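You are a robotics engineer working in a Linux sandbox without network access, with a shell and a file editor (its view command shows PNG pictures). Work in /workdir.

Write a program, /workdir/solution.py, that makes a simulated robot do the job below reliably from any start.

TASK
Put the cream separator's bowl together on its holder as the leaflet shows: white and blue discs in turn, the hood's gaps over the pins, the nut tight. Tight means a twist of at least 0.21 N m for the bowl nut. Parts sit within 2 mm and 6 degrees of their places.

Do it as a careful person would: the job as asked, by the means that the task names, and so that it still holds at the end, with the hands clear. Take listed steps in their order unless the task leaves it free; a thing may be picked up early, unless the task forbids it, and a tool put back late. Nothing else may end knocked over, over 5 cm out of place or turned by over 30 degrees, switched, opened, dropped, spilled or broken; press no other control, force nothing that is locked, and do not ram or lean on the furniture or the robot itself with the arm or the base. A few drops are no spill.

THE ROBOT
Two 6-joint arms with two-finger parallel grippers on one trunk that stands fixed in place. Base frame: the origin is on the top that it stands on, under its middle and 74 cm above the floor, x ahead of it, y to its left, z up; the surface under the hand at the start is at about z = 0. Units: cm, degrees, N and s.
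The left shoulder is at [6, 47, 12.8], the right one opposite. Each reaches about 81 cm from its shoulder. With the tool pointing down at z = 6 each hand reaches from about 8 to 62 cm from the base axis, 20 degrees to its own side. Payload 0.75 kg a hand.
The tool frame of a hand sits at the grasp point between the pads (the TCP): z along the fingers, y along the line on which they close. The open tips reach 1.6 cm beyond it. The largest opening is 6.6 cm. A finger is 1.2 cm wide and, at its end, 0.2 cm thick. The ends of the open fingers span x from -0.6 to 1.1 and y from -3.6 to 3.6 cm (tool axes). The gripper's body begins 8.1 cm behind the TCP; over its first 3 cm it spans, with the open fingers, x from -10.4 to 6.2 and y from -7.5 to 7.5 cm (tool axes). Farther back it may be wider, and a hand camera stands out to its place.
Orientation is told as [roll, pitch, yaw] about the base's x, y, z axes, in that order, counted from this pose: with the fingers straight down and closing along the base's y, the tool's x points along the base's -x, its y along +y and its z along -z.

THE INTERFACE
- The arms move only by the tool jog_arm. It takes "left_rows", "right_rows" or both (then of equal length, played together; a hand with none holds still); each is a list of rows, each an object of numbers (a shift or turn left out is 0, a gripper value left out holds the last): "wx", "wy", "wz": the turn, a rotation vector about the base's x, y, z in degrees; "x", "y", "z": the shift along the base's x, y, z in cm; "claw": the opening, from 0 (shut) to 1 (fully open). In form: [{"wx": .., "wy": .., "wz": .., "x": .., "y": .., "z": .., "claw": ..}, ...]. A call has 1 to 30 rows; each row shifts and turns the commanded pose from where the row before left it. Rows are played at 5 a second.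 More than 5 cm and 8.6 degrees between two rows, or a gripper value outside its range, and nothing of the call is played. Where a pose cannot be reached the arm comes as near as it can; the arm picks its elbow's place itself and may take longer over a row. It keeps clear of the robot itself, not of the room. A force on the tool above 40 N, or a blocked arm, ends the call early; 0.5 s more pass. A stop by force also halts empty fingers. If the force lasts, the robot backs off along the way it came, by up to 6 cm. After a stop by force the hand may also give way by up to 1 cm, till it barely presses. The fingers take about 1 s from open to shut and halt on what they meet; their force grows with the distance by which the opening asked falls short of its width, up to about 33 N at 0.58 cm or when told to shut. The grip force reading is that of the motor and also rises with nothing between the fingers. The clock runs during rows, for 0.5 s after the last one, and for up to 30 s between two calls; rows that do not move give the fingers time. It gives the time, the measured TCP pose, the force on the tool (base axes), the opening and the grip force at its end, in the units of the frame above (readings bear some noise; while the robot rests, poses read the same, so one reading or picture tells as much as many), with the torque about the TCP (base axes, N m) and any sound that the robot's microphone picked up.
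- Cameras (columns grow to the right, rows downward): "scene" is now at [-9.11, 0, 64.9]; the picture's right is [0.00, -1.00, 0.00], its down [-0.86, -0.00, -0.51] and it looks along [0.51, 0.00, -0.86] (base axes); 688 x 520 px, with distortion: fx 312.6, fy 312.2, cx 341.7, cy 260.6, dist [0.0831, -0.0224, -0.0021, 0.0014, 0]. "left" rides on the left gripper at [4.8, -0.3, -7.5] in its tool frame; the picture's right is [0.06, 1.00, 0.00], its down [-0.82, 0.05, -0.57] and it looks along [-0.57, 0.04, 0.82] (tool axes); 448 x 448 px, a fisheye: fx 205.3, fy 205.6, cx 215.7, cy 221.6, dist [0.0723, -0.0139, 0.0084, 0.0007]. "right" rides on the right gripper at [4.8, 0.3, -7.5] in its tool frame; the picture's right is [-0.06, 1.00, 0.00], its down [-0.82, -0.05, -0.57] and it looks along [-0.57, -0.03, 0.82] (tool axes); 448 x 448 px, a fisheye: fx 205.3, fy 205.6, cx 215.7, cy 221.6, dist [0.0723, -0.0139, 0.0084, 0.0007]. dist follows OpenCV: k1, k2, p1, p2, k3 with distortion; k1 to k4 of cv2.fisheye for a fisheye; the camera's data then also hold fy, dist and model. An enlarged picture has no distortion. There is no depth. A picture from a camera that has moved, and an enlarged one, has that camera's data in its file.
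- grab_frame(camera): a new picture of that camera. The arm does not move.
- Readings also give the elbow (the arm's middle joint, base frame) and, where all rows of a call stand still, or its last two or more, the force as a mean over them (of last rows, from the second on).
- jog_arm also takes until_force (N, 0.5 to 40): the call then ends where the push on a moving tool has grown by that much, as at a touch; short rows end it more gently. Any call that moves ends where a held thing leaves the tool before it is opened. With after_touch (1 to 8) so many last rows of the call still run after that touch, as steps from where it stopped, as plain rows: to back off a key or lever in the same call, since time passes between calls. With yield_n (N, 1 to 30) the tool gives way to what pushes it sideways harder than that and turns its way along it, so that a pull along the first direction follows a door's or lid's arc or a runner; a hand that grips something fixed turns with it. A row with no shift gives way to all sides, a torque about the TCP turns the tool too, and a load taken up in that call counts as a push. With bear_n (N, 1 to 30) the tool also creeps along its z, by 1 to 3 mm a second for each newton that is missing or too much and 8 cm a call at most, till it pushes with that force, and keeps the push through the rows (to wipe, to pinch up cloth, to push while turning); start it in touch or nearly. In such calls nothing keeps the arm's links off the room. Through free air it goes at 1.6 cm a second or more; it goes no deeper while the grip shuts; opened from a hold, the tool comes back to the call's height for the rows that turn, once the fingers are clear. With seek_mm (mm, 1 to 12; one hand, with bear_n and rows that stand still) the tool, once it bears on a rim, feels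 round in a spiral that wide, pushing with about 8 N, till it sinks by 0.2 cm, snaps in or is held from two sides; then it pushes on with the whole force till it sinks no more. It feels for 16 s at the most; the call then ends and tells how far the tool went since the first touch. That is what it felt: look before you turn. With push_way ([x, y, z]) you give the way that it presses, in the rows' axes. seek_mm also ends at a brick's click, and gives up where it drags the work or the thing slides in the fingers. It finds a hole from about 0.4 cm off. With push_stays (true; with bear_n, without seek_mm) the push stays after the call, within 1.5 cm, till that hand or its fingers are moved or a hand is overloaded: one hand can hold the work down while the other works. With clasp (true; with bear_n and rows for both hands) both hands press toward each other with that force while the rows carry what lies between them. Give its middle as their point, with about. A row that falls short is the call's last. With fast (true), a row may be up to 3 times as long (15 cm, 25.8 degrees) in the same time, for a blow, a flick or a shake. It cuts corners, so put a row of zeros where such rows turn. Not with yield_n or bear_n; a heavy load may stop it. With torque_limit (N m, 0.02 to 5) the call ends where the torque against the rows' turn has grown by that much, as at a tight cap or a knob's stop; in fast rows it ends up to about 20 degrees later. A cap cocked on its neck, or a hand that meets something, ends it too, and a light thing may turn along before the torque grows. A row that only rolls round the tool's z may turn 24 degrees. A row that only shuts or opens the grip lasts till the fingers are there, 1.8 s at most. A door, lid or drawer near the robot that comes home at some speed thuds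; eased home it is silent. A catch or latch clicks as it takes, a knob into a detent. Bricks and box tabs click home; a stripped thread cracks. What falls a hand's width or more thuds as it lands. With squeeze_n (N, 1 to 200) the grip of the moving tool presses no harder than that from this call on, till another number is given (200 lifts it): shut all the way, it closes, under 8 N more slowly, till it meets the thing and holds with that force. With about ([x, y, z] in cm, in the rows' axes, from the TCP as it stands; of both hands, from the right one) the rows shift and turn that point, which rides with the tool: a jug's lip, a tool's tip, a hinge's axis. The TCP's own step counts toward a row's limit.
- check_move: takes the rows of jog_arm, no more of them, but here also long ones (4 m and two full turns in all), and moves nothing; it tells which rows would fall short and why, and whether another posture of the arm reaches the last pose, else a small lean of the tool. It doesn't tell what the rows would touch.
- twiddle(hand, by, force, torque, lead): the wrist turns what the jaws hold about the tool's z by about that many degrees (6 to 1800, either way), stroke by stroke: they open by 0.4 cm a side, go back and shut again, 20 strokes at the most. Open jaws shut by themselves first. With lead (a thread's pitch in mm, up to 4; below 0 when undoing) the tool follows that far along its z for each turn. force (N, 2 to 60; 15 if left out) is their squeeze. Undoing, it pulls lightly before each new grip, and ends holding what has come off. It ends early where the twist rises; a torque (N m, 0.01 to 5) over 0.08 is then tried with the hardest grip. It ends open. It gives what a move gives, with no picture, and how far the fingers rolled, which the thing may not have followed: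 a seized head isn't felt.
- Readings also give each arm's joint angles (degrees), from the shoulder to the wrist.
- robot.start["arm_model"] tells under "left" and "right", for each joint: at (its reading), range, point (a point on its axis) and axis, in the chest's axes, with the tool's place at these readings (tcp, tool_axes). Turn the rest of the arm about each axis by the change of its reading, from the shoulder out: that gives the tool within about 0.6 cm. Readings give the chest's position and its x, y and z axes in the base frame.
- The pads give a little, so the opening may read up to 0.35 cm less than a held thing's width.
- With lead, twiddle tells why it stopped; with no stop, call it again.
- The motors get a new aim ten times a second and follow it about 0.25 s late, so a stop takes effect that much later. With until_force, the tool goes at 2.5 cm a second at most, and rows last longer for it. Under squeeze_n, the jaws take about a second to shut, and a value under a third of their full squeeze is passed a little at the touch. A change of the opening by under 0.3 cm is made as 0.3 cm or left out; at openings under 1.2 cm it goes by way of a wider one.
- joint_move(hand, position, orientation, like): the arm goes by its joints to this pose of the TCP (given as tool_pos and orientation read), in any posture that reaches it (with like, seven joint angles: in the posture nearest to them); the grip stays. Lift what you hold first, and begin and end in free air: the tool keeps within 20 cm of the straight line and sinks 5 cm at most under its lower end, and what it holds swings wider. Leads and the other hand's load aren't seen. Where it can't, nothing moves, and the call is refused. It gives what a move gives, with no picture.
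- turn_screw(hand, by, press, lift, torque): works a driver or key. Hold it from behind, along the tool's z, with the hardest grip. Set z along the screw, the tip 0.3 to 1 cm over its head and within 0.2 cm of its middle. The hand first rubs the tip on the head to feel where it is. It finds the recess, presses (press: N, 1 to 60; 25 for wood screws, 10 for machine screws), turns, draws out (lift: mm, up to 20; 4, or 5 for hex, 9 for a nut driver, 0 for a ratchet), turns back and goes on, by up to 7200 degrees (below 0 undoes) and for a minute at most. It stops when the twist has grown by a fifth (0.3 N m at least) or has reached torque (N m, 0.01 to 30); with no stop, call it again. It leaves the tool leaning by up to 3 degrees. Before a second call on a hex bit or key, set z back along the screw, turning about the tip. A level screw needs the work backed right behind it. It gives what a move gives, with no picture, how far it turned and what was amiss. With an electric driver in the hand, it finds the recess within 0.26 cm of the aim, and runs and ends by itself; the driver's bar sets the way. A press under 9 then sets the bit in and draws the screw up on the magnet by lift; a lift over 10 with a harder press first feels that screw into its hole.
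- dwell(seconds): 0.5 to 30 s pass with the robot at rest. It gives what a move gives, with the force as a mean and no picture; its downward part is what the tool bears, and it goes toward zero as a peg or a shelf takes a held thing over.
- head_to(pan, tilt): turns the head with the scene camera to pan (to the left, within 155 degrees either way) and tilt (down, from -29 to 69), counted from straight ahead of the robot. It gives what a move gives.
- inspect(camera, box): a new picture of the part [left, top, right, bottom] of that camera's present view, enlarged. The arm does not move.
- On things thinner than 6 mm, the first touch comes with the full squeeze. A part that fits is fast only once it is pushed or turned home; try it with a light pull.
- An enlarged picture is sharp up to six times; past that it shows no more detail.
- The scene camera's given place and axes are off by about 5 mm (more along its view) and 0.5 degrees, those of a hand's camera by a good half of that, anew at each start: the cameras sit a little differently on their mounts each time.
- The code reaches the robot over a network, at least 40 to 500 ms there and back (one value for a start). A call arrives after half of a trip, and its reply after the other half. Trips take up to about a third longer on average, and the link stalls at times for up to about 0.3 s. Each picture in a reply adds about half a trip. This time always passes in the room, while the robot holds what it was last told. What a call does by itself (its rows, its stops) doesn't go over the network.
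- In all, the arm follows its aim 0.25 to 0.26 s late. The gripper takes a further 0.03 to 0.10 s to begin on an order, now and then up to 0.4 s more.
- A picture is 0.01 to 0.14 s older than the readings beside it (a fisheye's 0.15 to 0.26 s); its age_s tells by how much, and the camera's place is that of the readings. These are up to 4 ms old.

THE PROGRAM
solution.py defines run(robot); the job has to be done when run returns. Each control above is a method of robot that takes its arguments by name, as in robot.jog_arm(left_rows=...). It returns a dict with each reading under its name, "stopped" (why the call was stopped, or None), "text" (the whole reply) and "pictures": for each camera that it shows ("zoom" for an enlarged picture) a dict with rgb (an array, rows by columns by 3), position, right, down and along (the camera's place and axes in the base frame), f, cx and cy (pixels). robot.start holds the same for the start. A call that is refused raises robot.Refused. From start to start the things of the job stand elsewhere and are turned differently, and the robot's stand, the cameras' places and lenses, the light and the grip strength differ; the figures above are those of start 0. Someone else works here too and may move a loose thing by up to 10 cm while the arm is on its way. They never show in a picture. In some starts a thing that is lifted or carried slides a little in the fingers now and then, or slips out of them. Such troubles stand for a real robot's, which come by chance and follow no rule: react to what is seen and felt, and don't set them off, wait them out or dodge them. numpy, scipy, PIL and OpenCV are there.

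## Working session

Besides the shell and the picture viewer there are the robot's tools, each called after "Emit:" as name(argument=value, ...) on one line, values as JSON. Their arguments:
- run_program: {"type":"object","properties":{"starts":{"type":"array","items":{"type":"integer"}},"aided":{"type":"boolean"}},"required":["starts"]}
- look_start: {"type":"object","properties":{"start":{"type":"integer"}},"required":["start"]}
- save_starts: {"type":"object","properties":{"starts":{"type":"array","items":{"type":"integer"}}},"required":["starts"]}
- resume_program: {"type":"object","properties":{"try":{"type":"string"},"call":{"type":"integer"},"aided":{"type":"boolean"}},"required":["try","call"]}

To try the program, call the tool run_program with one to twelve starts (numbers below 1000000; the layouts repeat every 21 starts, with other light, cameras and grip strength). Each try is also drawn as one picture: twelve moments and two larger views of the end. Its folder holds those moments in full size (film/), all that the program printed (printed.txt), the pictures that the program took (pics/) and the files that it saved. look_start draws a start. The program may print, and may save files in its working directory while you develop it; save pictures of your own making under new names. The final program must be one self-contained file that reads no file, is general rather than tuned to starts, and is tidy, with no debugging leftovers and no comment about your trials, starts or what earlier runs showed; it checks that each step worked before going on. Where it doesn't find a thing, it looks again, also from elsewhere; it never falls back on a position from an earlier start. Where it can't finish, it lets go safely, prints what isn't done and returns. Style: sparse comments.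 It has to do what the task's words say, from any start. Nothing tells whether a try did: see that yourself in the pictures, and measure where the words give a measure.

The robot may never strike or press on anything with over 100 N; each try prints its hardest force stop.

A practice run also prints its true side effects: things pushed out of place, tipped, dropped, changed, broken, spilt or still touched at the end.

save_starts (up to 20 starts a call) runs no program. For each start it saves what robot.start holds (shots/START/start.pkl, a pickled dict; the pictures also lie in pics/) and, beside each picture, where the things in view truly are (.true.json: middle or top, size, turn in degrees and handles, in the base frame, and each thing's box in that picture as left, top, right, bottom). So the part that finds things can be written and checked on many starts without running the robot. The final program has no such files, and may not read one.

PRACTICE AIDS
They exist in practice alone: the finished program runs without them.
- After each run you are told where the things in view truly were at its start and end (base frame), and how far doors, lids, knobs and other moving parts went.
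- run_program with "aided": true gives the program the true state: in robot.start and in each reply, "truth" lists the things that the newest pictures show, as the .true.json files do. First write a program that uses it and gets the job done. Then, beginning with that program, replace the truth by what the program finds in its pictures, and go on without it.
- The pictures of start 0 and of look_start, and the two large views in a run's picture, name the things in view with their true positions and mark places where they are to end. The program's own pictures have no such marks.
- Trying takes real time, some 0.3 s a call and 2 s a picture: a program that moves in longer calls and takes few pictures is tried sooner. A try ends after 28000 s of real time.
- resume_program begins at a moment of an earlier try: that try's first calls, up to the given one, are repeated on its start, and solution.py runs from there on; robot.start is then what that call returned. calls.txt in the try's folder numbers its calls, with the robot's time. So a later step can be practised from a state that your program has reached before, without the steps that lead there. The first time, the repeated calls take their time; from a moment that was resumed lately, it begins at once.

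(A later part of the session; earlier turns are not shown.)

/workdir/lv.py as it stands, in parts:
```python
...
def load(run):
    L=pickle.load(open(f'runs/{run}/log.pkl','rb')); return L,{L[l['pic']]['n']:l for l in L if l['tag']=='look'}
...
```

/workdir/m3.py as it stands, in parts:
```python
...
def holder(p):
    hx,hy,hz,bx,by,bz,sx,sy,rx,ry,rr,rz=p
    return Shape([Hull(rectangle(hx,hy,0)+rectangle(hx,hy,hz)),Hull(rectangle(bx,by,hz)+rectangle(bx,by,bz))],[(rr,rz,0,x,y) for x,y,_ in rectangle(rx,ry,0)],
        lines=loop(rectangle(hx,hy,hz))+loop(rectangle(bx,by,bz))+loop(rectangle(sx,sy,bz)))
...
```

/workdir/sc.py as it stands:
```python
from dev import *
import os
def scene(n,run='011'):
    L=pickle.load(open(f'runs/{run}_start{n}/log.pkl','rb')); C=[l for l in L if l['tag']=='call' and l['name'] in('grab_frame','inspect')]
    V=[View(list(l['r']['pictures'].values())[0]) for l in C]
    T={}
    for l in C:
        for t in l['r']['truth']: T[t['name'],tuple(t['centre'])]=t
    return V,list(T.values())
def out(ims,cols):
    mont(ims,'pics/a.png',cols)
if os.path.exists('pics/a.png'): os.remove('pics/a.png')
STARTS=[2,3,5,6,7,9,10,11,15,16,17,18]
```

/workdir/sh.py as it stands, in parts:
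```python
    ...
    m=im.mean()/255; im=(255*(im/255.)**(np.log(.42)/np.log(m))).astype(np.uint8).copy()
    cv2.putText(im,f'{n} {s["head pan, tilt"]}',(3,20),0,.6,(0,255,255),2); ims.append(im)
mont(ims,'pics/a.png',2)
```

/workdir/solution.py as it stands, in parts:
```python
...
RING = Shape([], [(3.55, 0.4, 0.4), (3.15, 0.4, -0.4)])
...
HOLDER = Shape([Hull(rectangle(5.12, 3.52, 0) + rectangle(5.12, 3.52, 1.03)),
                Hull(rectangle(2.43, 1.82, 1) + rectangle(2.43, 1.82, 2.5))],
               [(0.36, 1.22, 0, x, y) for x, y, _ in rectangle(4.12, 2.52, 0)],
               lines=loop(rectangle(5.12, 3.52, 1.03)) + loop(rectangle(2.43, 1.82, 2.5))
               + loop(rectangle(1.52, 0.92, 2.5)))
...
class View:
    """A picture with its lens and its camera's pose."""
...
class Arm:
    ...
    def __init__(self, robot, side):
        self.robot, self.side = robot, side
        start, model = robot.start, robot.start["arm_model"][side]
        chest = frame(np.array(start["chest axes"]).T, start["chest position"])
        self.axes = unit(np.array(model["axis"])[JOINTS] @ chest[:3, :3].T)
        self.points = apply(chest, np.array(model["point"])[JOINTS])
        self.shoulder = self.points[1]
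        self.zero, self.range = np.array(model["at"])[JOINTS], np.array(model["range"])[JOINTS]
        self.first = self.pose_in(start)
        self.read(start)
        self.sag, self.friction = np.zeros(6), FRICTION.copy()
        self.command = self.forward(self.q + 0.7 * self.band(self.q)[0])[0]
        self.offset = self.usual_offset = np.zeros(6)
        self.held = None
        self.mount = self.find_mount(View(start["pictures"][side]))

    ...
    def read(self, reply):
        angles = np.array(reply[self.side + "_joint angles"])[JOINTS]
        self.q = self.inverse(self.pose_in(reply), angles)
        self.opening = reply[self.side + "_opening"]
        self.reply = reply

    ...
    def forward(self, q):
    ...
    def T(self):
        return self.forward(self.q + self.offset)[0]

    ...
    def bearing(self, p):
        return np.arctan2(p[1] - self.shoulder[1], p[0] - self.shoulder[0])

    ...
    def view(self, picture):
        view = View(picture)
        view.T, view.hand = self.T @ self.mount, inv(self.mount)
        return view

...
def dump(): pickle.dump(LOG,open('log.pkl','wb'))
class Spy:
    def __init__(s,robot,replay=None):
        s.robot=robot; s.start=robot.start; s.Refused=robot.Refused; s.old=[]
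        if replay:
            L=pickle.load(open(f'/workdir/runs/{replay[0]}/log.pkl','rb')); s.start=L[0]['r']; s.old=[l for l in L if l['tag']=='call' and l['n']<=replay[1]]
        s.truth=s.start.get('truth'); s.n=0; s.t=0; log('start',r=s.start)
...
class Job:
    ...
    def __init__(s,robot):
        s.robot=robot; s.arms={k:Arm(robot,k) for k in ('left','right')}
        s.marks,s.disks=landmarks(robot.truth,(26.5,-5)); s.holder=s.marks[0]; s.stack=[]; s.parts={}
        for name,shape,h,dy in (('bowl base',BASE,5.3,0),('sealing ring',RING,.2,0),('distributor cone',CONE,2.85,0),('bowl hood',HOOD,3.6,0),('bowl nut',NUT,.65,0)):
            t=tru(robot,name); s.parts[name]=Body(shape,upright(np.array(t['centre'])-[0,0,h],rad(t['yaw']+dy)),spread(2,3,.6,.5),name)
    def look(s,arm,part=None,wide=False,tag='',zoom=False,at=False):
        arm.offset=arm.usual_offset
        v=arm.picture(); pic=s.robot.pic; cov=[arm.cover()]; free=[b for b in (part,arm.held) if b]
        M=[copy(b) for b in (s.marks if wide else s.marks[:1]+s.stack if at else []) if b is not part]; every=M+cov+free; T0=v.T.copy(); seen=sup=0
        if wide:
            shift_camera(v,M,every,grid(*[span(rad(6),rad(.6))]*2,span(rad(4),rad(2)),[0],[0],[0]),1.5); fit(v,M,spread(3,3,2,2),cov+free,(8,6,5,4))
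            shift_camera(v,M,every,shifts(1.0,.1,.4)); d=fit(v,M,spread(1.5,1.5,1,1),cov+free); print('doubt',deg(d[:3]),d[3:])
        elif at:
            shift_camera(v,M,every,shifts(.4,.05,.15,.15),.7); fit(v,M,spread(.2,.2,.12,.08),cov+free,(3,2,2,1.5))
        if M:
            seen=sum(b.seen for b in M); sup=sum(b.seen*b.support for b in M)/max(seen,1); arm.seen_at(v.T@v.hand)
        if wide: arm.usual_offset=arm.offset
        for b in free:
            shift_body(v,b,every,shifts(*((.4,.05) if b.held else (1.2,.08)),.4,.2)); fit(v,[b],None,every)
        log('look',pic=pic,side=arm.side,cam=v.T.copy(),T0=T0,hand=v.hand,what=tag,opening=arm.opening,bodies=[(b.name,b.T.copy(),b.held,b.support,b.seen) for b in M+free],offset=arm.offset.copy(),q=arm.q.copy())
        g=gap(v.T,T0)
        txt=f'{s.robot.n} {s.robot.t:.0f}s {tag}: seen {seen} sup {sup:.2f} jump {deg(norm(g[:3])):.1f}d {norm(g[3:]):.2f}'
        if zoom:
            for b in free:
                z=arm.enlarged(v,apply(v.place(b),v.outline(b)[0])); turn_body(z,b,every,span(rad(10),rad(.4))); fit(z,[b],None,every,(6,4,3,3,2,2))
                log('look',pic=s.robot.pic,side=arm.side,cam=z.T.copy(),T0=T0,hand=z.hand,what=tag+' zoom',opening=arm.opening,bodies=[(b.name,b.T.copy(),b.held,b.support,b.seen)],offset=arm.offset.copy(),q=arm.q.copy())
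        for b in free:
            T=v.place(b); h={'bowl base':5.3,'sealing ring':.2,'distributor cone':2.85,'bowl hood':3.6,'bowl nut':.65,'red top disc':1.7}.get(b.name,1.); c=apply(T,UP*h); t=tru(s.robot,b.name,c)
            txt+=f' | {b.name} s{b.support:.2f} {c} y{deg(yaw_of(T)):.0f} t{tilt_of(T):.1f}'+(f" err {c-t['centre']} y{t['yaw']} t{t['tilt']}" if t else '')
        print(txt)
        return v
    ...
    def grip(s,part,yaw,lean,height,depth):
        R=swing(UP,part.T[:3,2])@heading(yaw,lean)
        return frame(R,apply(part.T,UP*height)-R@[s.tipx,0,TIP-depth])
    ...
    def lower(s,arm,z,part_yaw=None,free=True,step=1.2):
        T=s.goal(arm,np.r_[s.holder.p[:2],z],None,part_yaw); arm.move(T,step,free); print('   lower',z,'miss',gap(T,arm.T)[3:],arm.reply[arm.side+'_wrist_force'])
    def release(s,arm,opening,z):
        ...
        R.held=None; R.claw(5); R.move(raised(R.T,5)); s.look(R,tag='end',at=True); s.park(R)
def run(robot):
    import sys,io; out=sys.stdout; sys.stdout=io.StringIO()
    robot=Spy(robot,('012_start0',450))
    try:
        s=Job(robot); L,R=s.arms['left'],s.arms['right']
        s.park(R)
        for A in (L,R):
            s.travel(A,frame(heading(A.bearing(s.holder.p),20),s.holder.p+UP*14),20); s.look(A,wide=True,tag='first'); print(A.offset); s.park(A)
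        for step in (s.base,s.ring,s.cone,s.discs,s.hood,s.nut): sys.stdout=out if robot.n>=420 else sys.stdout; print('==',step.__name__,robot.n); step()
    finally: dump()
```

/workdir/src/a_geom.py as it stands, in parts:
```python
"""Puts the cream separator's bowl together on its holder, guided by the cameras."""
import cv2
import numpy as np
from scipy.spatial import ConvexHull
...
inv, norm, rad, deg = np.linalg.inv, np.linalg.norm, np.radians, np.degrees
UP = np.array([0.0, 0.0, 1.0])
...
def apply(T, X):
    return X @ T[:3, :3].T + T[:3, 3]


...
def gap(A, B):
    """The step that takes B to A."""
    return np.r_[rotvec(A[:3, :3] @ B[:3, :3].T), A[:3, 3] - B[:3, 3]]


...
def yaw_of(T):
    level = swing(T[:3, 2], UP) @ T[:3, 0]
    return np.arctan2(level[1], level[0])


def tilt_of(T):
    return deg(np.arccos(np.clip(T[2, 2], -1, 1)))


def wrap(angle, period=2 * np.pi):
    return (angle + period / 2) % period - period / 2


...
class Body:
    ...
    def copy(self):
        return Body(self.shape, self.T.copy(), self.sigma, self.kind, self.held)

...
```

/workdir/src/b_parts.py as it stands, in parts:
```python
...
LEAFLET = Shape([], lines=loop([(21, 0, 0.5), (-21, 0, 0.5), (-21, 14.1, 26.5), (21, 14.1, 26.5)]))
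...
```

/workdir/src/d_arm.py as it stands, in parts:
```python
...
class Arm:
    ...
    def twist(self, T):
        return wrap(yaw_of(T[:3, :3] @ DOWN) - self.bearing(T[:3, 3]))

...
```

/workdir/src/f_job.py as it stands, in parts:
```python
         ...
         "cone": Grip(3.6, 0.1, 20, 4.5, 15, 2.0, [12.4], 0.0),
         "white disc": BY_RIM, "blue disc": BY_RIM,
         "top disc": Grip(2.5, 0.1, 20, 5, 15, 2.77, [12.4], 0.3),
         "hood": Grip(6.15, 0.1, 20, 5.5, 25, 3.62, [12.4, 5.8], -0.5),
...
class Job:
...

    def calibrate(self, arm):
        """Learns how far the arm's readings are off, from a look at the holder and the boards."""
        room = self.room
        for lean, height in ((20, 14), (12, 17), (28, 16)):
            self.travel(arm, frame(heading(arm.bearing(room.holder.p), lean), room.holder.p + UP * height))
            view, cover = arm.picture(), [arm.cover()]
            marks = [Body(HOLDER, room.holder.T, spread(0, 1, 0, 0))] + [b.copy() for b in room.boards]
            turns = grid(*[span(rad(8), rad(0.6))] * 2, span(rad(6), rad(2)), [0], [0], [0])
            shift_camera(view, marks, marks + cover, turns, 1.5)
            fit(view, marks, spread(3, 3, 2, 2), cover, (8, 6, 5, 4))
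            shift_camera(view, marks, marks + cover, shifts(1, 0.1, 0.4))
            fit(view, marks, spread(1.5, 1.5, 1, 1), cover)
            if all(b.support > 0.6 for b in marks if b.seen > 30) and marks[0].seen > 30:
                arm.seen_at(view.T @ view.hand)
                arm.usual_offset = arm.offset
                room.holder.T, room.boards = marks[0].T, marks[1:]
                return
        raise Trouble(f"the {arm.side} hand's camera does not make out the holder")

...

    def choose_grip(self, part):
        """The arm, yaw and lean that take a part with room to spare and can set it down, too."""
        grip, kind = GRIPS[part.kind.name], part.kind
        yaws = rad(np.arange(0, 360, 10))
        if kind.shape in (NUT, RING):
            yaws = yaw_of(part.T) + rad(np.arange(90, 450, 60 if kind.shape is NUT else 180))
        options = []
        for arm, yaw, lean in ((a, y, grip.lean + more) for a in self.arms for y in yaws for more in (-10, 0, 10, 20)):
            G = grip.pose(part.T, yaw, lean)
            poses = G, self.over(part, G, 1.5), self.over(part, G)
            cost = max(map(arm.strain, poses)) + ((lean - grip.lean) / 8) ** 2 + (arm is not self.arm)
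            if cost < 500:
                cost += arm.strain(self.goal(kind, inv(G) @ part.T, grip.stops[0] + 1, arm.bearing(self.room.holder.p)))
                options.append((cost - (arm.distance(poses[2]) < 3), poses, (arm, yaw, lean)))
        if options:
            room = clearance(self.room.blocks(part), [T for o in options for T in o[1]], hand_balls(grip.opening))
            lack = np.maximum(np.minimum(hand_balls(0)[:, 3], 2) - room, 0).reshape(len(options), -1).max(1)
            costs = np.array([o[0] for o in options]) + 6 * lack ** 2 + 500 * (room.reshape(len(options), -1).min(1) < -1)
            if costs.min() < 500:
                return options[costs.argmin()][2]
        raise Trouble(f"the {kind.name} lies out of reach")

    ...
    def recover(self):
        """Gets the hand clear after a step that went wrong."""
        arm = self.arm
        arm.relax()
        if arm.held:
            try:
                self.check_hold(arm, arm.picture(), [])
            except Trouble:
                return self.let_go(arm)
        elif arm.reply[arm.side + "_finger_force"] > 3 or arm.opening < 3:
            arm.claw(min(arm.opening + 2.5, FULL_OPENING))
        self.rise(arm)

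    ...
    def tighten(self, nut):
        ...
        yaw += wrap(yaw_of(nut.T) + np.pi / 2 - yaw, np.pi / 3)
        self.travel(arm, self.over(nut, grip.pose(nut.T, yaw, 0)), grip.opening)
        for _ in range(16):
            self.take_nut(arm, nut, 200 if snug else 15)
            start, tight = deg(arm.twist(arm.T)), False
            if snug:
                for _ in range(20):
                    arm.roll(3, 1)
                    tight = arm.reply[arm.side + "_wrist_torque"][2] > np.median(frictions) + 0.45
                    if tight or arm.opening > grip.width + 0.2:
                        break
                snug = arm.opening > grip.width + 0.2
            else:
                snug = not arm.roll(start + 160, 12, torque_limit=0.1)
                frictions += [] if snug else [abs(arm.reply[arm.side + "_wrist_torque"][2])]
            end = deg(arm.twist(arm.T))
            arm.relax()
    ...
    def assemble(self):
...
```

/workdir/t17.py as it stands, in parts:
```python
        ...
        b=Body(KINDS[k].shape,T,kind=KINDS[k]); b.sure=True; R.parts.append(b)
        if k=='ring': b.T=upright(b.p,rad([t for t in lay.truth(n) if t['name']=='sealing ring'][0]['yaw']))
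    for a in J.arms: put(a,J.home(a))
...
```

```bash
cd /workdir && export OMP_NUM_THREADS=1 && python3 - <<'EOF'
p='/workdir/src/f_job.py'; s=open(p).read()
s=s.replace("""        for arm, yaw, lean in ((a, y, grip.lean + more) for a in self.arms for y in yaws for more in (-10, 0, 10, 20)):
""","""        for arm, yaw, lean in itertools.product(self.arms, yaws, range(grip.lean - 10, 41 - 20 * (kind.shape is RING), 10)):
""")
s=s.replace("+ (arm is not self.arm)\n","+ 0.3 * (arm is not self.arm)\n")
s+='''

def run(robot):
    job = Job(robot)
    try:
        job.assemble()
    except Trouble as trouble:
        print(f"Not done: {trouble}")
        job.recover()
'''
open(p,'w').write(s)
p='/workdir/src/a_geom.py'; s=open(p).read()
s=s.replace('import cv2\n','import itertools\n\nimport cv2\n',1)
open(p,'w').write(s)
EOF
cat > devlog.py <<'EOF'


# ---- development only
import pickle,time,sys,os,traceback
cv2.setNumThreads(1)
LOG=[]; TXT=[]
np.set_printoptions(precision=2,suppress=True,linewidth=170)
def log(tag,**k): LOG.append(dict(tag=tag,**k))
def say(*a): TXT.append(f'{SPY.n} {SPY.t:.0f}s '+' '.join(map(str,a)))
_print=print
def print(*a): say('PRINT',*a); _print(SPY.n,*a)
def pack(r):
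    return dict(r,pictures={k:dict(p,rgb=cv2.imencode('.png',p['rgb'])[1]) for k,p in (r.get('pictures') or {}).items()})
def unpack(r):
    return dict(r,pictures={k:dict(p,rgb=cv2.imdecode(p['rgb'],1)) for k,p in r['pictures'].items()})
class Spy:
    def __init__(s,robot,replay=None):
        s.robot=robot; s.start=robot.start; s.Refused=robot.Refused; s.old=[]
        if replay:
            L=pickle.load(open(f'/workdir/runs/{replay[0]}/log.pkl','rb')); s.start=unpack(L[0]['r']); s.old=[l for l in L if l['tag']=='call' and l['n']<=replay[1]]
        s.truth=s.start.get('truth'); s.n=0; s.t=0; log('start',r=pack(s.start))
    def __getattr__(s,name):
        f=getattr(s.robot,name)
        def g(**k):
            if s.n<len(s.old):
                assert s.old[s.n]['name']==name,(s.n,name); r=unpack(s.old[s.n]['r'])
            else: r=f(**k)
            s.n+=1; s.t=r.get('t',s.t)
            if r.get('pictures'):
                s.truth=r.get('truth')
                for p in r['pictures'].values(): p['n']=s.n
            if name=='jog_arm':
                extra=[l for l in r['text'].split('\n') if not any(l.startswith(w) for w in ('t:','left_','right_','chest','head pan','left joints','right joints'))]
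                if extra: say('TEXT',extra)
            log('call',name=name,k=k,r=pack(r),n=s.n); return r
        return g
_vinit=View.__init__
def vinit(s,p): _vinit(s,p); s.n=p.get('n',0)
View.__init__=vinit
def label(b): return b.kind.name if b.kind else 'holder' if b.shape is HOLDER else 'leaflet' if b.shape is LEAFLET else 'board' if len(b.shape.solids)==6 else '?'
_fit=fit
def fit(view,bodies,*a,**k):
    r=_fit(view,bodies,*a,**k)
    log('fit',n=view.n,cam=view.T.copy(),hand=view.hand,bodies=[(label(b),b.T.copy(),b.held,b.support,b.seen) for b in bodies]); return r
TN={'base':('bowl base',5.3),'cone':('distributor cone',2.85),'hood':('bowl hood',3.6),'nut':('bowl nut',.65),'ring':('sealing ring',.2),'white disc':('white disc',1),'blue disc':('blue disc',1),'top disc':('red top disc',1.7)}
def tell(b,T):
    name,h=TN[b.kind.name]; c=apply(T,UP*h); txt=f'{b.kind.name} s{b.support:.2f} L{getattr(b,"L",0):.2f} {T[:3,3]} y{deg(yaw_of(T)):.0f} t{tilt_of(T):.1f}'
    ts=[t for t in SPY.truth or [] if t['name']==name]
    if ts:
        t=min(ts,key=lambda t:norm(c-t['centre'])); txt+=f" true {t['centre']} err {c-t['centre']} y{t['yaw']:.0f} t{t['tilt']}"
    return txt
_like=likeness
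def likeness(v,b,o=()):
    b.L=_like(v,b,o); return b.L
def around(cls,name,after):
    f=getattr(cls,name)
    def g(s,*a,**k):
        r=None
        try: r=f(s,*a,**k); return r
        finally:
            try: after(s,r,*a,**k)
            except Exception as e: say('logerr',name,repr(e))
    setattr(cls,name,g)
def _watch(s,r,arm,part=None,turn=0):
    f=[l for l in LOG[-40:] if l['tag']=='fit' and l['bodies'][0][0]=='holder'][-1]; seen=sum(b[4] for b in f['bodies']); g=gap(arm.T,arm.forward(arm.q+arm.usual_offset)[0])
    say(f'watch#{f["n"]} seen {seen} sup {sum(b[4]*b[3] for b in f["bodies"])/max(seen,1):.2f} jump {deg(norm(g[:3])):.1f} {g[3:]}',*(['| held',tell(arm.held,arm.T@arm.held.T)] if arm.held else []),*(['|',tell(part,part.T)] if part else []))
around(Job,'watch',_watch)
around(Job,'sight',lambda s,r,arm,part,reach: say('sight',reach,tell(part,part.T)))
around(Job,'choose_grip',lambda s,r,part: say('grip',part.kind.name,r and f'{r[0].side} twist {deg(wrap(r[1]-r[0].bearing(part.p))):.0f} lean {r[2]}'))
around(Job,'pick',lambda s,r,part: say('picked',s.arm.opening,s.arm.held and (tell(s.arm.held,s.arm.T@s.arm.held.T),s.arm.held.p)))
around(Job,'calibrate',lambda s,r,arm: say('calibrated',arm.side,arm.usual_offset,[(b[0],round(b[3],2),int(b[4])) for b in [l for l in LOG if l['tag']=='fit'][-1]['bodies']],round(deg(yaw_of(s.room.holder.T)),1)))
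around(Job,'lower',lambda s,r,arm,z,turn=0: say(f'lowered to {z:.2f}:',r and round(r,2),arm.reply[arm.side+'_wrist_force']))
around(Room,'survey',lambda s,r,pan=0: say('survey',pan,s.holder.p,[(b.kind.name,round(b.support,2),b.p) for b in s.parts if 'disc' not in b.kind.name or not b.sure],len(s.parts)))
around(Arm,'claw',lambda s,r,o,f=None: say('claw',o,s.opening,s.reply[s.side+'_finger_force']))
around(Arm,'roll',lambda s,r,a,*b,**k: say(f'roll {a:.0f} twist {deg(s.twist(s.T)):.0f}',s.opening,s.reply[s.side+'_wrist_force'],s.reply[s.side+'_wrist_torque']))
_run=run
def run(robot):
    global SPY
    SPY=Spy(robot,globals().get('REPLAY')); t0=time.process_time()
    try: _run(SPY)
    except Exception: print(traceback.format_exc()[-700:])
    finally:
        pickle.dump(LOG,open('log.pkl','wb')); open('log.txt','w').write('\n'.join(TXT)+'\n'); _print(f'end: {SPY.n} calls {SPY.t:.0f}s cpu {time.process_time()-t0:.0f}')
EOF
cat > mk.sh <<'EOF'
#!/bin/sh
cd /workdir
if [ "$1" = final ]; then cat src/[a-z]_*.py > solution.py; else cat src/[a-z]_*.py devlog.py > solution.py; fi
if [ -n "$2" ]; then echo "REPLAY=('$1',$2)" >> solution.py; fi
python3 -m py_compile solution.py && wc -l solution.py
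EOF
chmod +x mk.sh; ./mk.sh; sed -i 's/\[a-e\]_/[a-f]_/' dev.py; sed -i "/^exec(open('src\/f_job/d" t17.py; python3 t17.py 3 11 15 2 5 | grep -v -e ring -e cone
```

```text
1564 solution.py
start 3 [27.46  4.94  0.  ]
  base       [25.01 53.81] left  twist 10 lean 15 str 24.9 clear 5.2 | place twist 2 str 45.3 | ways 9 1.7 40 3.0 45.3
  hood       [ 37.95 -27.35] right twist -31 lean 20 str 39.0 clear 4.7 | place twist 11 str 56.2 | ways 22 1.5 38 3.3 56.2
  nut        [ 48.53 -36.24] right twist 55 lean 40 str 38.7 clear 0.3 | place twist 0 str 46.1 | ways 36 2.5 35 1.3 46.1
  7s
start 11 [21.21 -9.48  0.  ]
  base       [13.73 35.14] left  twist 120 lean 25 str 23.1 clear 1.2 | place twist 28 str 53.3 | ways 30 1.5 33 2.4 54.8
  hood       [ 31.02 -58.81] right twist 5 lean 20 str 26.5 clear 8.7 | place twist -9 str 43.0 | ways 32 1.5 45 3.3 43.7
  nut        [ 40.28 -53.83] right twist 38 lean 30 str 29.6 clear 1.6 | place twist 0 str 35.9 | ways 35 2.5 35 1.3 35.9
  7s
start 15 [25.26  4.85  0.  ]
  base       [25.54 58.85] left  twist 9 lean 15 str 27.0 clear 8.0 | place twist -16 str 44.7 | ways 9 1.7 43 3.0 44.7
  hood       [ 41.59 -33.51] right twist -81 lean 20 str 40.9 clear 1.9 | place twist 25 str 55.9 | ways 35 1.6 54 1.6 55.9
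  nut        [ 14.22 -19.57] right twist 25 lean 10 str 29.1 clear 3.0 | place twist -0 str 56.4 | ways 19 4.1 22 1.3 56.4
  7s
start 2 [26.46 -5.07  0.  ]
  base       [15.09 28.73] left  twist 76 lean 15 str 22.8 clear 3.9 | place twist 48 str 55.3 | ways 20 1.7 27 3.0 55.3
  hood       [ 41.14 -25.18] right twist 18 lean 20 str 38.1 clear 7.7 | place twist -28 str 48.7 | ways 16 1.6 32 3.4 53.4
  nut        [ 42.84 -42.34] right twist 38 lean 20 str 34.4 clear 2.3 | place twist 0 str 45.0 | ways 32 2.3 32 1.3 45.0
  7s
start 5 [26.09 -5.55  0.  ]
  base       [42.46 45.07] left  twist 3 lean 15 str 37.0 clear 8.0 | place twist -13 str 53.9 | ways 13 1.7 42 3.0 53.9
  blue disc  [ 28.15 -17.28] right twist 7 lean 10 str 36.5 clear 2.0 | place twist 0 str 47.7 | ways 28 1.5 17 2.5 48.4
  hood       [ 44.96 -54.43] right twist -29 lean 20 str 37.6 clear 1.7 | place twist -58 str 50.5 | ways 35 1.5 45 1.8 50.5
  nut        [ 48.93 -22.26] right twist -8 lean 20 str 44.5 clear 1.5 | place twist 0 str 44.5 | ways 23 2.2 26 1.6 48.2
  7s
```

Emit:
run_program(starts=[0,3,9,11], aided=true)

```text
start 0: the program ran to its end; ended at 1199 s after 761 calls; force stops 0; side effects: bowl hood is still touched; picture: runs/014_start0/film.png
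truly, at the start (base frame, cm): bowl base middle [3.8, 29.4, 5.3], turned 47.0 degrees; sealing ring middle [27.7, -47.7, 1.5], turned -79.0 degrees; distributor cone middle [42.8, 36.9, 2.9], turned -19.0 degrees; white disc middle [26.8, 7.3, 3.0], turned -101.0 degrees; blue disc middle [21.0, -36.2, 3.0], turned -94.0 degrees; white disc middle [35.8, 5.5, 3.0], turned -101.0 degrees; blue disc middle [28.5, 16.3, 3.0], turned -101.0 degrees; white disc middle [21.6, -27.0, 3.0], turned -94.0 degrees; blue disc middle [31.4, -18.4, 3.0], turned -94.0 degrees; white disc middle [22.3, -17.8, 3.0], turned -94.0 degrees; blue disc middle [30.2, 25.3, 3.0], turned -101.0 degrees; white disc middle [37.5, 14.6, 3.0], turned -101.0 degrees; red top disc middle [30.8, -27.6, 3.7], turned -94.0 degrees; bowl hood middle [51.7, -38.2, 3.6], turned 53.0 degrees; bowl nut middle [39.0, -49.3, 0.7], turned 87.0 degrees; drying board middle [33.0, 15.4, 2.3], turned -101.0 degrees
truly, at the end (base frame, cm): bowl base middle [26.6, -4.9, 6.7], turned 90.0 degrees; sealing ring middle [26.6, -4.9, 3.4], turned -37.0 degrees; distributor cone middle [26.6, -4.9, 6.4], turned -66.0 degrees; white disc middle [26.7, -4.9, 4.6], turned -101.0 degrees; blue disc middle [26.7, -4.9, 7.0], turned -128.0 degrees; white disc middle [26.7, -4.9, 5.2], turned -101.0 degrees; blue disc middle [26.7, -4.9, 4.9], turned -109.0 degrees; white disc middle [26.7, -4.9, 7.3], turned -80.0 degrees; blue disc middle [26.7, -4.9, 6.3], turned -65.0 degrees; white disc middle [26.7, -4.9, 6.6], turned -87.0 degrees; blue disc middle [26.7, -4.8, 5.6], turned -127.0 degrees; white disc middle [26.6, -4.9, 5.9], turned -119.0 degrees; red top disc middle [26.7, -4.9, 8.4], turned -71.0 degrees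; bowl hood middle [26.7, -4.9, 16.5], turned 75.0 degrees; bowl nut middle [39.0, -49.3, 0.7], turned 87.0 degrees; drying board middle [33.0, 15.4, 2.3], turned -101.0 degrees
21 Trying again: the base is not where it was seen
478 Trying again: the hood does not go down to its seat
531 Trying again: the hood does not go down to its seat
582 Trying again: the hood does not go down to its seat
660 Trying again: the hood does not go down to its seat
708 Trying again: the hood does not go down to its seat
758 Not done: the hood does not go down to its seat
end: 761 calls 1199s cpu 102

start 3: the program ran to its end; ended at 148 s after 72 calls; force stops 0; side effects: none; picture: runs/014_start3/film.png
truly, at the start (base frame, cm): bowl base middle [24.0, 53.7, 5.3], turned -178.0 degrees; sealing ring middle [19.8, -39.4, 1.5], turned -118.0 degrees; distributor cone middle [41.1, 41.2, 3.4], turned 152.0 degrees; white disc middle [25.9, 17.7, 3.0], turned -100.0 degrees; blue disc middle [23.8, -24.8, 3.0], turned -93.0 degrees; white disc middle [34.9, 16.2, 3.0], turned -100.0 degrees; blue disc middle [27.4, 26.8, 3.0], turned -100.0 degrees; white disc middle [24.3, -15.6, 3.0], turned -93.0 degrees; blue disc middle [33.9, -6.8, 3.0], turned -93.0 degrees; white disc middle [24.7, -6.4, 3.0], turned -93.0 degrees; blue disc middle [29.0, 35.9, 3.0], turned -100.0 degrees; white disc middle [36.5, 25.2, 3.0], turned -100.0 degrees; red top disc middle [33.4, -16.0, 3.7], turned -93.0 degrees; bowl hood middle [37.8, -27.9, 4.3], turned -79.0 degrees; bowl nut middle [47.3, -36.3, 0.7], turned -22.0 degrees; drying board middle [28.9, -15.8, 2.3], turned -93.0 degrees
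truly, at the end (base frame, cm): bowl base middle [26.5, 5.0, 6.7], turned 90.0 degrees; sealing ring middle [19.8, -39.4, 1.5], turned -118.0 degrees; distributor cone middle [41.1, 41.2, 3.4], turned 152.0 degrees; white disc middle [25.9, 17.7, 3.0], turned -100.0 degrees; blue disc middle [23.8, -24.8, 3.0], turned -93.0 degrees; white disc middle [34.9, 16.2, 3.0], turned -100.0 degrees; blue disc middle [27.4, 26.8, 3.0], turned -100.0 degrees; white disc middle [24.3, -15.6, 3.0], turned -93.0 degrees; blue disc middle [33.9, -6.8, 3.0], turned -93.0 degrees; white disc middle [24.7, -6.4, 3.0], turned -93.0 degrees; blue disc middle [29.0, 35.9, 3.0], turned -100.0 degrees; white disc middle [36.5, 25.2, 3.0], turned -100.0 degrees; red top disc middle [33.4, -16.0, 3.7], turned -93.0 degrees; bowl hood middle [37.8, -27.9, 4.3], turned -79.0 degrees; bowl nut middle [47.3, -36.3, 0.7], turned -22.0 degrees; ring rest middle [19.8, -39.4, 0.7], turned -118.0 degrees
66 Trying again: the fingers missed the ring
69 Trying again: the right arm fell short of its aim
71 Trying again: the right arm fell short of its aim
71 ion.py", line 850, in relax
    self.jog([self.step_to(self.forward(self.q + self.band(self.q)[0])[0])])
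    ~~~~~~~~^^^^^^^^^^^^^^^^^^^^^^^^^^^^^^^^^^^^^^^^^^^^^^^^^^^^^^^^^^^^^^^^
  File "solution.py", line 811, in jog
    self.read(self.robot.jog_arm(**{self.side + "_rows": part}, **options))
              ~~~~~~~~~~~~~~~~~~^^^^^^^^^^^^^^^^^^^^^^^^^^^^^^^^^^^^^^^^^^
  File "solution.py", line 1508, in g
    else: r=f(**k)
            ~^^^^^
           ~~~~~~~~~~~~^^
Refused: row 1 steps farther than a row can; nothing moved

end: 71 calls 147s cpu 16

start 9: the program ran to its end; ended at 642 s after 382 calls; force stops 0; side effects: none; picture: runs/014_start9/film.png
truly, at the start (base frame, cm): bowl base middle [26.3, 44.3, 5.3], turned -5.0 degrees; sealing ring middle [30.9, -54.9, 1.5], turned -60.0 degrees; distributor cone middle [43.7, 14.4, 2.9], turned -88.0 degrees; white disc middle [15.6, 4.0, 3.0], turned -102.0 degrees; blue disc middle [21.0, -41.9, 3.0], turned -90.0 degrees; white disc middle [24.6, 2.0, 3.0], turned -102.0 degrees; blue disc middle [17.5, 13.0, 3.0], turned -102.0 degrees; white disc middle [21.0, -32.7, 3.0], turned -90.0 degrees; blue disc middle [30.2, -23.5, 3.0], turned -90.0 degrees; white disc middle [21.0, -23.5, 3.0], turned -90.0 degrees; blue disc middle [19.5, 22.0, 3.0], turned -102.0 degrees; white disc middle [26.5, 11.0, 3.0], turned -102.0 degrees; red top disc middle [30.2, -32.7, 3.7], turned -90.0 degrees; bowl hood middle [33.4, -11.6, 3.6], turned 7.0 degrees; leaflet middle [53.4, -14.7, 13.3], turned -77.0 degrees; drying board middle [22.0, 12.0, 2.3], turned -102.0 degrees
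truly, at the end (base frame, cm): bowl base middle [21.5, -10.0, 6.7], turned -87.0 degrees; sealing ring middle [21.5, -10.1, 3.4], turned -31.0 degrees; distributor cone middle [43.7, 14.4, 2.9], turned -88.0 degrees; white disc middle [15.6, 4.0, 3.0], turned -102.0 degrees; blue disc middle [21.0, -41.9, 3.0], turned -90.0 degrees; white disc middle [24.6, 2.0, 3.0], turned -102.0 degrees; blue disc middle [17.5, 13.0, 3.0], turned -102.0 degrees; white disc middle [21.0, -32.7, 3.0], turned -90.0 degrees; blue disc middle [30.2, -23.5, 3.0], turned -90.0 degrees; white disc middle [21.0, -23.5, 3.0], turned -90.0 degrees; blue disc middle [19.5, 22.0, 3.0], turned -102.0 degrees; white disc middle [26.5, 11.0, 3.0], turned -102.0 degrees; red top disc middle [30.2, -32.7, 3.7], turned -90.0 degrees; bowl hood middle [33.4, -11.6, 3.6], turned 7.0 degrees; drying board middle [22.0, 12.0, 2.3], turned -102.0 degrees; leaflet middle [53.4, -14.7, 13.3], turned -77.0 degrees
107 Trying again: the ring does not show in the bowl
165 Trying again: the ring is not where it was seen
219 Trying again: the ring lies out of reach
273 Trying again: the ring lies out of reach
327 Trying again: the ring lies out of reach
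381 Not done: the ring lies out of reach
end: 382 calls 642s cpu 59

start 11: the program ran to its end; ended at 383 s after 156 calls; force stops 0; side effects: none; picture: runs/014_start11/film.png
truly, at the start (base frame, cm): bowl base middle [12.3, 35.0, 5.2], turned -112.0 degrees; sealing ring middle [18.9, -56.5, 1.5], turned -105.0 degrees; distributor cone middle [35.0, 32.0, 2.9], turned -25.0 degrees; white disc middle [24.7, 1.7, 3.0], turned -99.0 degrees; blue disc middle [25.6, -41.7, 3.0], turned -77.0 degrees; white disc middle [33.8, 0.3, 3.0], turned -99.0 degrees; blue disc middle [26.1, 10.8, 3.0], turned -99.0 degrees; white disc middle [23.5, -32.7, 3.0], turned -77.0 degrees; blue disc middle [30.3, -21.7, 3.0], turned -77.0 degrees; white disc middle [21.4, -23.8, 3.0], turned -77.0 degrees; blue disc middle [27.5, 19.9, 3.0], turned -99.0 degrees; white disc middle [35.2, 9.4, 3.0], turned -99.0 degrees; red top disc middle [32.4, -30.6, 3.7], turned -77.0 degrees; bowl hood middle [31.6, -60.0, 3.6], turned -77.0 degrees; bowl nut middle [40.5, -54.4, 0.7], turned 175.0 degrees; drying board middle [30.7, 10.1, 2.3], turned -99.0 degrees
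truly, at the end (base frame, cm): bowl base middle [12.3, 35.0, 5.2], turned -112.0 degrees; sealing ring middle [18.9, -56.5, 1.5], turned -105.0 degrees; distributor cone middle [35.0, 32.0, 2.9], turned -25.0 degrees; white disc middle [24.7, 1.7, 3.0], turned -99.0 degrees; blue disc middle [25.6, -41.7, 3.0], turned -77.0 degrees; white disc middle [33.8, 0.3, 3.0], turned -99.0 degrees; blue disc middle [26.1, 10.8, 3.0], turned -99.0 degrees; white disc middle [23.5, -32.7, 3.0], turned -77.0 degrees; blue disc middle [30.3, -21.7, 3.0], turned -77.0 degrees; white disc middle [21.4, -23.8, 3.0], turned -77.0 degrees; blue disc middle [27.5, 19.9, 3.0], turned -99.0 degrees; white disc middle [35.2, 9.4, 3.0], turned -99.0 degrees; red top disc middle [32.4, -30.6, 3.7], turned -77.0 degrees; bowl hood middle [31.6, -60.0, 3.6], turned -77.0 degrees; bowl nut middle [40.5, -54.4, 0.7], turned 175.0 degrees; bowl rest middle [18.5, 34.3, 1.0], turned -67.0 degrees
22 Trying again: the base is not where it was seen
85 Trying again: the left arm fell short of its aim
155 Trying again: the hand does not come to rest over the base
155 ion.py", line 850, in relax
    self.jog([self.step_to(self.forward(self.q + self.band(self.q)[0])[0])])
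    ~~~~~~~~^^^^^^^^^^^^^^^^^^^^^^^^^^^^^^^^^^^^^^^^^^^^^^^^^^^^^^^^^^^^^^^^
  File "solution.py", line 811, in jog
    self.read(self.robot.jog_arm(**{self.side + "_rows": part}, **options))
              ~~~~~~~~~~~~~~~~~~^^^^^^^^^^^^^^^^^^^^^^^^^^^^^^^^^^^^^^^^^^
  File "solution.py", line 1508, in g
    else: r=f(**k)
            ~^^^^^
           ~~~~~~~~~~~~^^
Refused: row 1 steps farther than a row can; nothing moved

end: 155 calls 381s cpu 92
```

```bash
cd /workdir; cut -c1-250 runs/014_start0/log.txt | awk '$1<=50 || ($1>=440 && $1<=482)'
```

```text
11 14s survey 0 [26.34 -4.91  0.  ] [('base', np.float64(0.79), array([ 3.88, 29.76, -0.08])), ('ring', np.float64(0.85), array([ 27.61, -47.77,   1.03])), ('cone', np.float64(0.82), array([43.07, 37.09, -0.19])), ('hood', np.float64(0.75), array([ 5
14 37s calibrated right [ 2.56  0.04  0.81 -5.11 -2.62  2.98] [('holder', np.float64(0.91), 243), ('board', np.float64(0.92), 240), ('board', np.float64(1.0), 33)] 90.0
19 57s calibrated left [ 0.98 -0.6   0.39 -0.36 -1.59  1.17] [('holder', np.float64(0.8), 232), ('board', np.float64(0.97), 71), ('board', np.float64(0.91), 212)] 90.0
19 57s grip base left twist -33 lean 15
21 65s sight 2.5 base s0.32 L0.32 [ 0.28 31.52  0.99] y46 t0.6 true [-2.1, 30.4, 5.3] err [2.43 1.14 0.99] y47 t0
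21 65s picked 3.5 None
21 65s PRINT Trying again: the base is not where it was seen
32 77s survey 0 [26.34 -4.91  0.  ] [('ring', np.float64(0.85), array([ 27.61, -47.77,   1.03])), ('cone', np.float64(0.82), array([43.07, 37.09, -0.19])), ('hood', np.float64(0.75), array([ 51.1 , -37.89,   0.32])), ('nut', np.float64(0.92), array([
32 77s grip base left twist 16 lean 15
35 90s sight 2.5 base s0.77 L0.69 [-1.3  30.96 -0.42] y47 t0.1 true [-2.1, 30.4, 5.3] err [ 0.79  0.56 -0.42] y47 t0
35 90s grip base left twist 35 lean 15
38 95s sight 2.5 base s0.73 L0.68 [-1.16 30.91 -0.4 ] y47 t0.3 true [-2.1, 30.4, 5.3] err [ 0.92  0.52 -0.4 ] y47 t0
38 95s grip base left twist 34 lean 15
41 100s sight 0.8 base s0.73 L0.67 [-1.15 31.01 -0.36] y48 t0.4 true [-2.1, 30.4, 5.3] err [ 0.94  0.58 -0.36] y47 t0
44 106s claw 0.0 1.28 22.2
47 108s picked 1.28 ('base s0.69 L0.71 [-1.13 31.12  3.58] y47 t0.5 true [-2.0, 30.5, 9.3] err [ 0.84  0.59 -0.42] y47 t0', array([1.66, 0.03, 6.33]))
440 785s watch#440 seen 195 sup 0.77 jump 0.1 [-0.31 -0.38 -0.19] | held hood s0.79 L0.76 [26.33 -5.03  5.75] y90 t0.3 true [26.8, -4.9, 9.4] err [-0.46 -0.12 -0.05] y75 t2
444 790s watch#444 seen 193 sup 0.77 jump 0.1 [-0.34 -0.4  -0.12] | held hood s0.81 L0.77 [26.35 -4.89  5.93] y89 t0.4 true [26.8, -4.8, 9.5] err [-0.46 -0.11  0.03] y75 t1
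448 795s watch#448 seen 191 sup 0.79 jump 0.1 [-0.31 -0.4  -0.18] | held hood s0.80 L0.77 [26.39 -4.92  5.68] y90 t0.1 true [26.8, -4.8, 9.3] err [-0.41 -0.12 -0.02] y75 t2
453 802s watch#453 seen 184 sup 0.77 jump 0.0 [-0.32 -0.41 -0.18] | held hood s0.80 L0.77 [26.31 -4.82  5.86] y90 t0.2 true [26.8, -4.7, 9.5] err [-0.49 -0.13 -0.04] y75 t2
455 805s watch#455 seen 227 sup 0.65 jump 0.2 [-0.25 -0.41  0.13] | held hood s0.75 L0.67 [26.54 -4.94  4.75] y89 t1.3 true [27.0, -4.9, 8.1] err [-0.38 -0.08  0.25] y75 t2
455 805s lowered to 3.10: 4.75 [-2.9, -1.9, 15.8]
458 808s watch#457 seen 161 sup 0.79 jump 0.1 [-0.18 -0.4  -0.16] | held hood s0.84 L0.77 [26.27 -4.91  5.28] y90 t0.1 true [26.6, -4.8, 8.9] err [-0.33 -0.11 -0.02] y75 t2
461 812s watch#461 seen 193 sup 0.76 jump 0.1 [-0.33 -0.4  -0.14] | held hood s0.75 L0.77 [26.19 -4.91  5.87] y89 t0.2 true [26.7, -4.8, 9.5] err [-0.5  -0.12 -0.03] y75 t2
465 817s watch#465 seen 200 sup 0.73 jump 0.0 [-0.3  -0.41 -0.2 ] | held hood s0.77 L0.76 [26.37 -4.96  5.76] y90 t0.1 true [26.8, -4.8, 9.4] err [-0.43 -0.15 -0.04] y75 t2
467 821s watch#467 seen 177 sup 0.82 jump 0.2 [-0.23 -0.38 -0.18] | held hood s0.80 L0.76 [26.35 -4.79  4.4 ] y94 t0.9 true [26.7, -4.8, 8.0] err [-0.4  -0.01 -0.  ] y79 t1
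467 821s lowered to 3.10: 4.4 [-3.5, -0.3, 12.6]
470 823s watch#469 seen 175 sup 0.74 jump 0.1 [-0.28 -0.44 -0.19] | held hood s0.82 L0.79 [26.18 -4.91  5.83] y90 t0.3 true [26.6, -4.8, 9.4] err [-0.43 -0.12  0.03] y75 t2
473 828s watch#473 seen 192 sup 0.74 jump 0.1 [-0.3  -0.42 -0.18] | held hood s0.79 L0.79 [26.33 -4.84  5.81] y90 t0.2 true [26.8, -4.7, 9.4] err [-0.47 -0.15  0.01] y75 t2
475 831s watch#475 seen 178 sup 0.79 jump 0.3 [-0.33 -0.38 -0.2 ] | held hood s0.82 L0.76 [26.46 -4.81  4.41] y86 t0.8 true [26.9, -4.8, 8.1] err [-0.49 -0.03 -0.09] y71 t1
475 831s lowered to 3.10: 4.41 [-5.4, -11.9, 11.1]
478 833s watch#477 seen 202 sup 0.79 jump 0.1 [-0.32 -0.41 -0.2 ] | held hood s0.81 L0.78 [26.33 -4.94  5.73] y90 t0.5 true [26.8, -4.8, 9.4] err [-0.48 -0.12 -0.07] y75 t2
478 833s PRINT Trying again: the hood does not go down to its seat
```

```bash
cd /workdir && cut -c1-330 runs/014_start3/log.txt | awk '$1>=55'; echo; cut -c1-250 runs/014_start11/log.txt | awk '$1<=100'
```

```text
57 123s sight 2.5 ring s0.74 L0.69 [ 19.75 -39.29   1.15] y74 t0.8 true [19.8, -39.4, 1.5] err [-0.05  0.11 -0.15] y-118 t0
57 123s grip ring right twist -45 lean 10
59 129s sight 2.5 ring s0.81 L0.72 [ 19.75 -39.45   1.14] y70 t0.4 true [19.8, -39.4, 1.5] err [-0.05 -0.05 -0.16] y-118 t0
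59 129s grip ring right twist -49 lean 10
61 132s TEXT ["right hand out of reach, approached as far as the arm can: row 2 (row 2: the arm would meet the robot's body; short by 0.6 cm and 0.0 degrees)"]
62 132s sight 0.8 ring s0.80 L0.68 [ 19.74 -39.41   1.18] y70 t0.5 true [19.8, -39.4, 1.5] err [-0.06 -0.01 -0.12] y-118 t0
63 134s TEXT ["right hand out of reach, approached as far as the arm can: row 3 (row 3: the arm would meet the robot's body; short by 0.9 cm and 0.0 degrees)"]
64 135s TEXT ["right hand out of reach, approached as far as the arm can: row 4 (row 4: the arm would meet the robot's body; short by 0.9 cm and 1.0 degrees)"]
65 137s TEXT ["right hand out of reach, approached as far as the arm can: row 3 (row 3: the arm would meet the robot's body; short by 0.3 cm and 0.0 degrees)"]
66 138s claw 6.0 5.94 0.2
66 138s picked 5.94 None
66 138s PRINT Trying again: the fingers missed the ring
68 140s grip ring right twist -49 lean 10
69 144s picked 4.51 None
69 144s PRINT Trying again: the right arm fell short of its aim
70 144s grip ring right twist -49 lean 10
71 147s picked 4.51 None
71 147s PRINT Trying again: the right arm fell short of its aim
71 147s PRINT ion.py", line 850, in relax
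    self.jog([self.step_to(self.forward(self.q + self.band(self.q)[0])[0])])
    ~~~~~~~~^^^^^^^^^^^^^^^^^^^^^^^^^^^^^^^^^^^^^^^^^^^^^^^^^^^^^^^^^^^^^^^^
  File "solution.py", line 811, in jog
    self.read(self.robot.jog_arm(**{self.side + "_rows": part}, **options))
              ~~~~~~~~~~~~~~~~~~^^^^^^^^^^^^^^^^^^^^^^^^^^^^^^^^^^^^^^^^^^
  File "solution.py", line 1508, in g
    else: r=f(**k)
            ~^^^^^
           ~~~~~~~~~~~~^^
Refused: row 1 steps farther than a row can; nothing moved

11 15s survey 0 [21.27 -9.51 -0.  ] [('base', np.float64(0.58), array([13.7 , 35.65,  0.35])), ('ring', np.float64(0.86), array([ 18.78, -56.2 ,   1.08])), ('cone', np.float64(0.75), array([34.74, 32.89, -0.15])), ('hood', np.float64(0.74), array([ 3
14 37s calibrated right [ 1.79 -0.31  0.84  0.14 -3.49  4.94] [('holder', np.float64(0.85), 241), ('board', np.float64(0.96), 235), ('board', np.float64(0.96), 57)] 90.3
19 57s calibrated left [ 0.74 -2.51  4.21 -0.04 -4.24 -0.73] [('holder', np.float64(0.75), 230), ('board', np.float64(0.98), 91), ('board', np.float64(0.91), 231)] 90.3
19 57s grip base left twist 86 lean 15
22 66s sight 2.5 base s0.40 L0.32 [15.15 35.69 -0.2 ] y8 t21.6 true [12.3, 35.0, 5.2] err [ 0.99  0.1  -0.47] y-112 t22
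22 66s picked 3.49 None
22 66s PRINT Trying again: the base is not where it was seen
32 75s survey 0 [21.27 -9.51  0.  ] [('ring', np.float64(0.86), array([ 18.78, -56.2 ,   1.08])), ('cone', np.float64(0.75), array([34.74, 32.89, -0.15])), ('hood', np.float64(0.74), array([ 31.06, -58.86,   0.61])), ('nut', np.float64(0.85), array([
40 83s survey 25 [21.27 -9.51  0.  ] [('ring', np.float64(0.86), array([ 18.78, -56.2 ,   1.08])), ('cone', np.float64(0.75), array([34.74, 32.89, -0.15])), ('hood', np.float64(0.74), array([ 31.06, -58.86,   0.61])), ('nut', np.float64(0.85), array(
48 92s survey -25 [21.27 -9.51  0.  ] [('ring', np.float64(0.86), array([ 18.78, -56.2 ,   1.08])), ('cone', np.float64(0.75), array([34.74, 32.89, -0.15])), ('hood', np.float64(0.74), array([ 31.06, -58.86,   0.61])), ('nut', np.float64(0.85), array
75 190s grip base left twist 109 lean 25
78 208s TEXT ['left hand out of reach, approached as far as the arm can: row 28 (row 28: joint 6 at its end (1 is at the shoulder); short by 0.3 cm and 1.0 degrees)']
79 209s TEXT ['left hand out of reach, approached as far as the arm can: row 2 (row 2: joint 6 at its end (1 is at the shoulder); short by 1.3 cm and 0.0 degrees)']
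81 209s sight 2.5 base s0.66 L0.65 [15.43 34.98 -0.96] y67 t22.2 true [12.3, 35.0, 5.2] err [ 1.3   0.8  -1.25] y-112 t22
81 209s grip base left twist 102 lean 35
82 213s TEXT ['left hand out of reach, approached as far as the arm can: row 3 (row 3: joint 6 at its end (1 is at the shoulder); short by 0.6 cm and 1.0 degrees)']
84 213s sight 2.5 base s0.63 L0.67 [15.47 35.16 -0.87] y67 t22.2 true [12.3, 35.0, 5.2] err [ 1.34  0.99 -1.17] y-112 t22
84 213s grip base left twist 111 lean 35
85 216s TEXT ['left hand out of reach, approached as far as the arm can: row 3 (row 3: joint 6 at its end (1 is at the shoulder); short by 0.5 cm and 1.0 degrees)']
85 216s picked 3.49 None
85 216s PRINT Trying again: the left arm fell short of its aim
95 226s survey 0 [21.27 -9.51  0.  ] [('ring', np.float64(0.86), array([ 18.78, -56.2 ,   1.08])), ('cone', np.float64(0.75), array([34.74, 32.89, -0.15])), ('hood', np.float64(0.74), array([ 31.06, -58.86,   0.61])), ('nut', np.float64(0.85), array(
```

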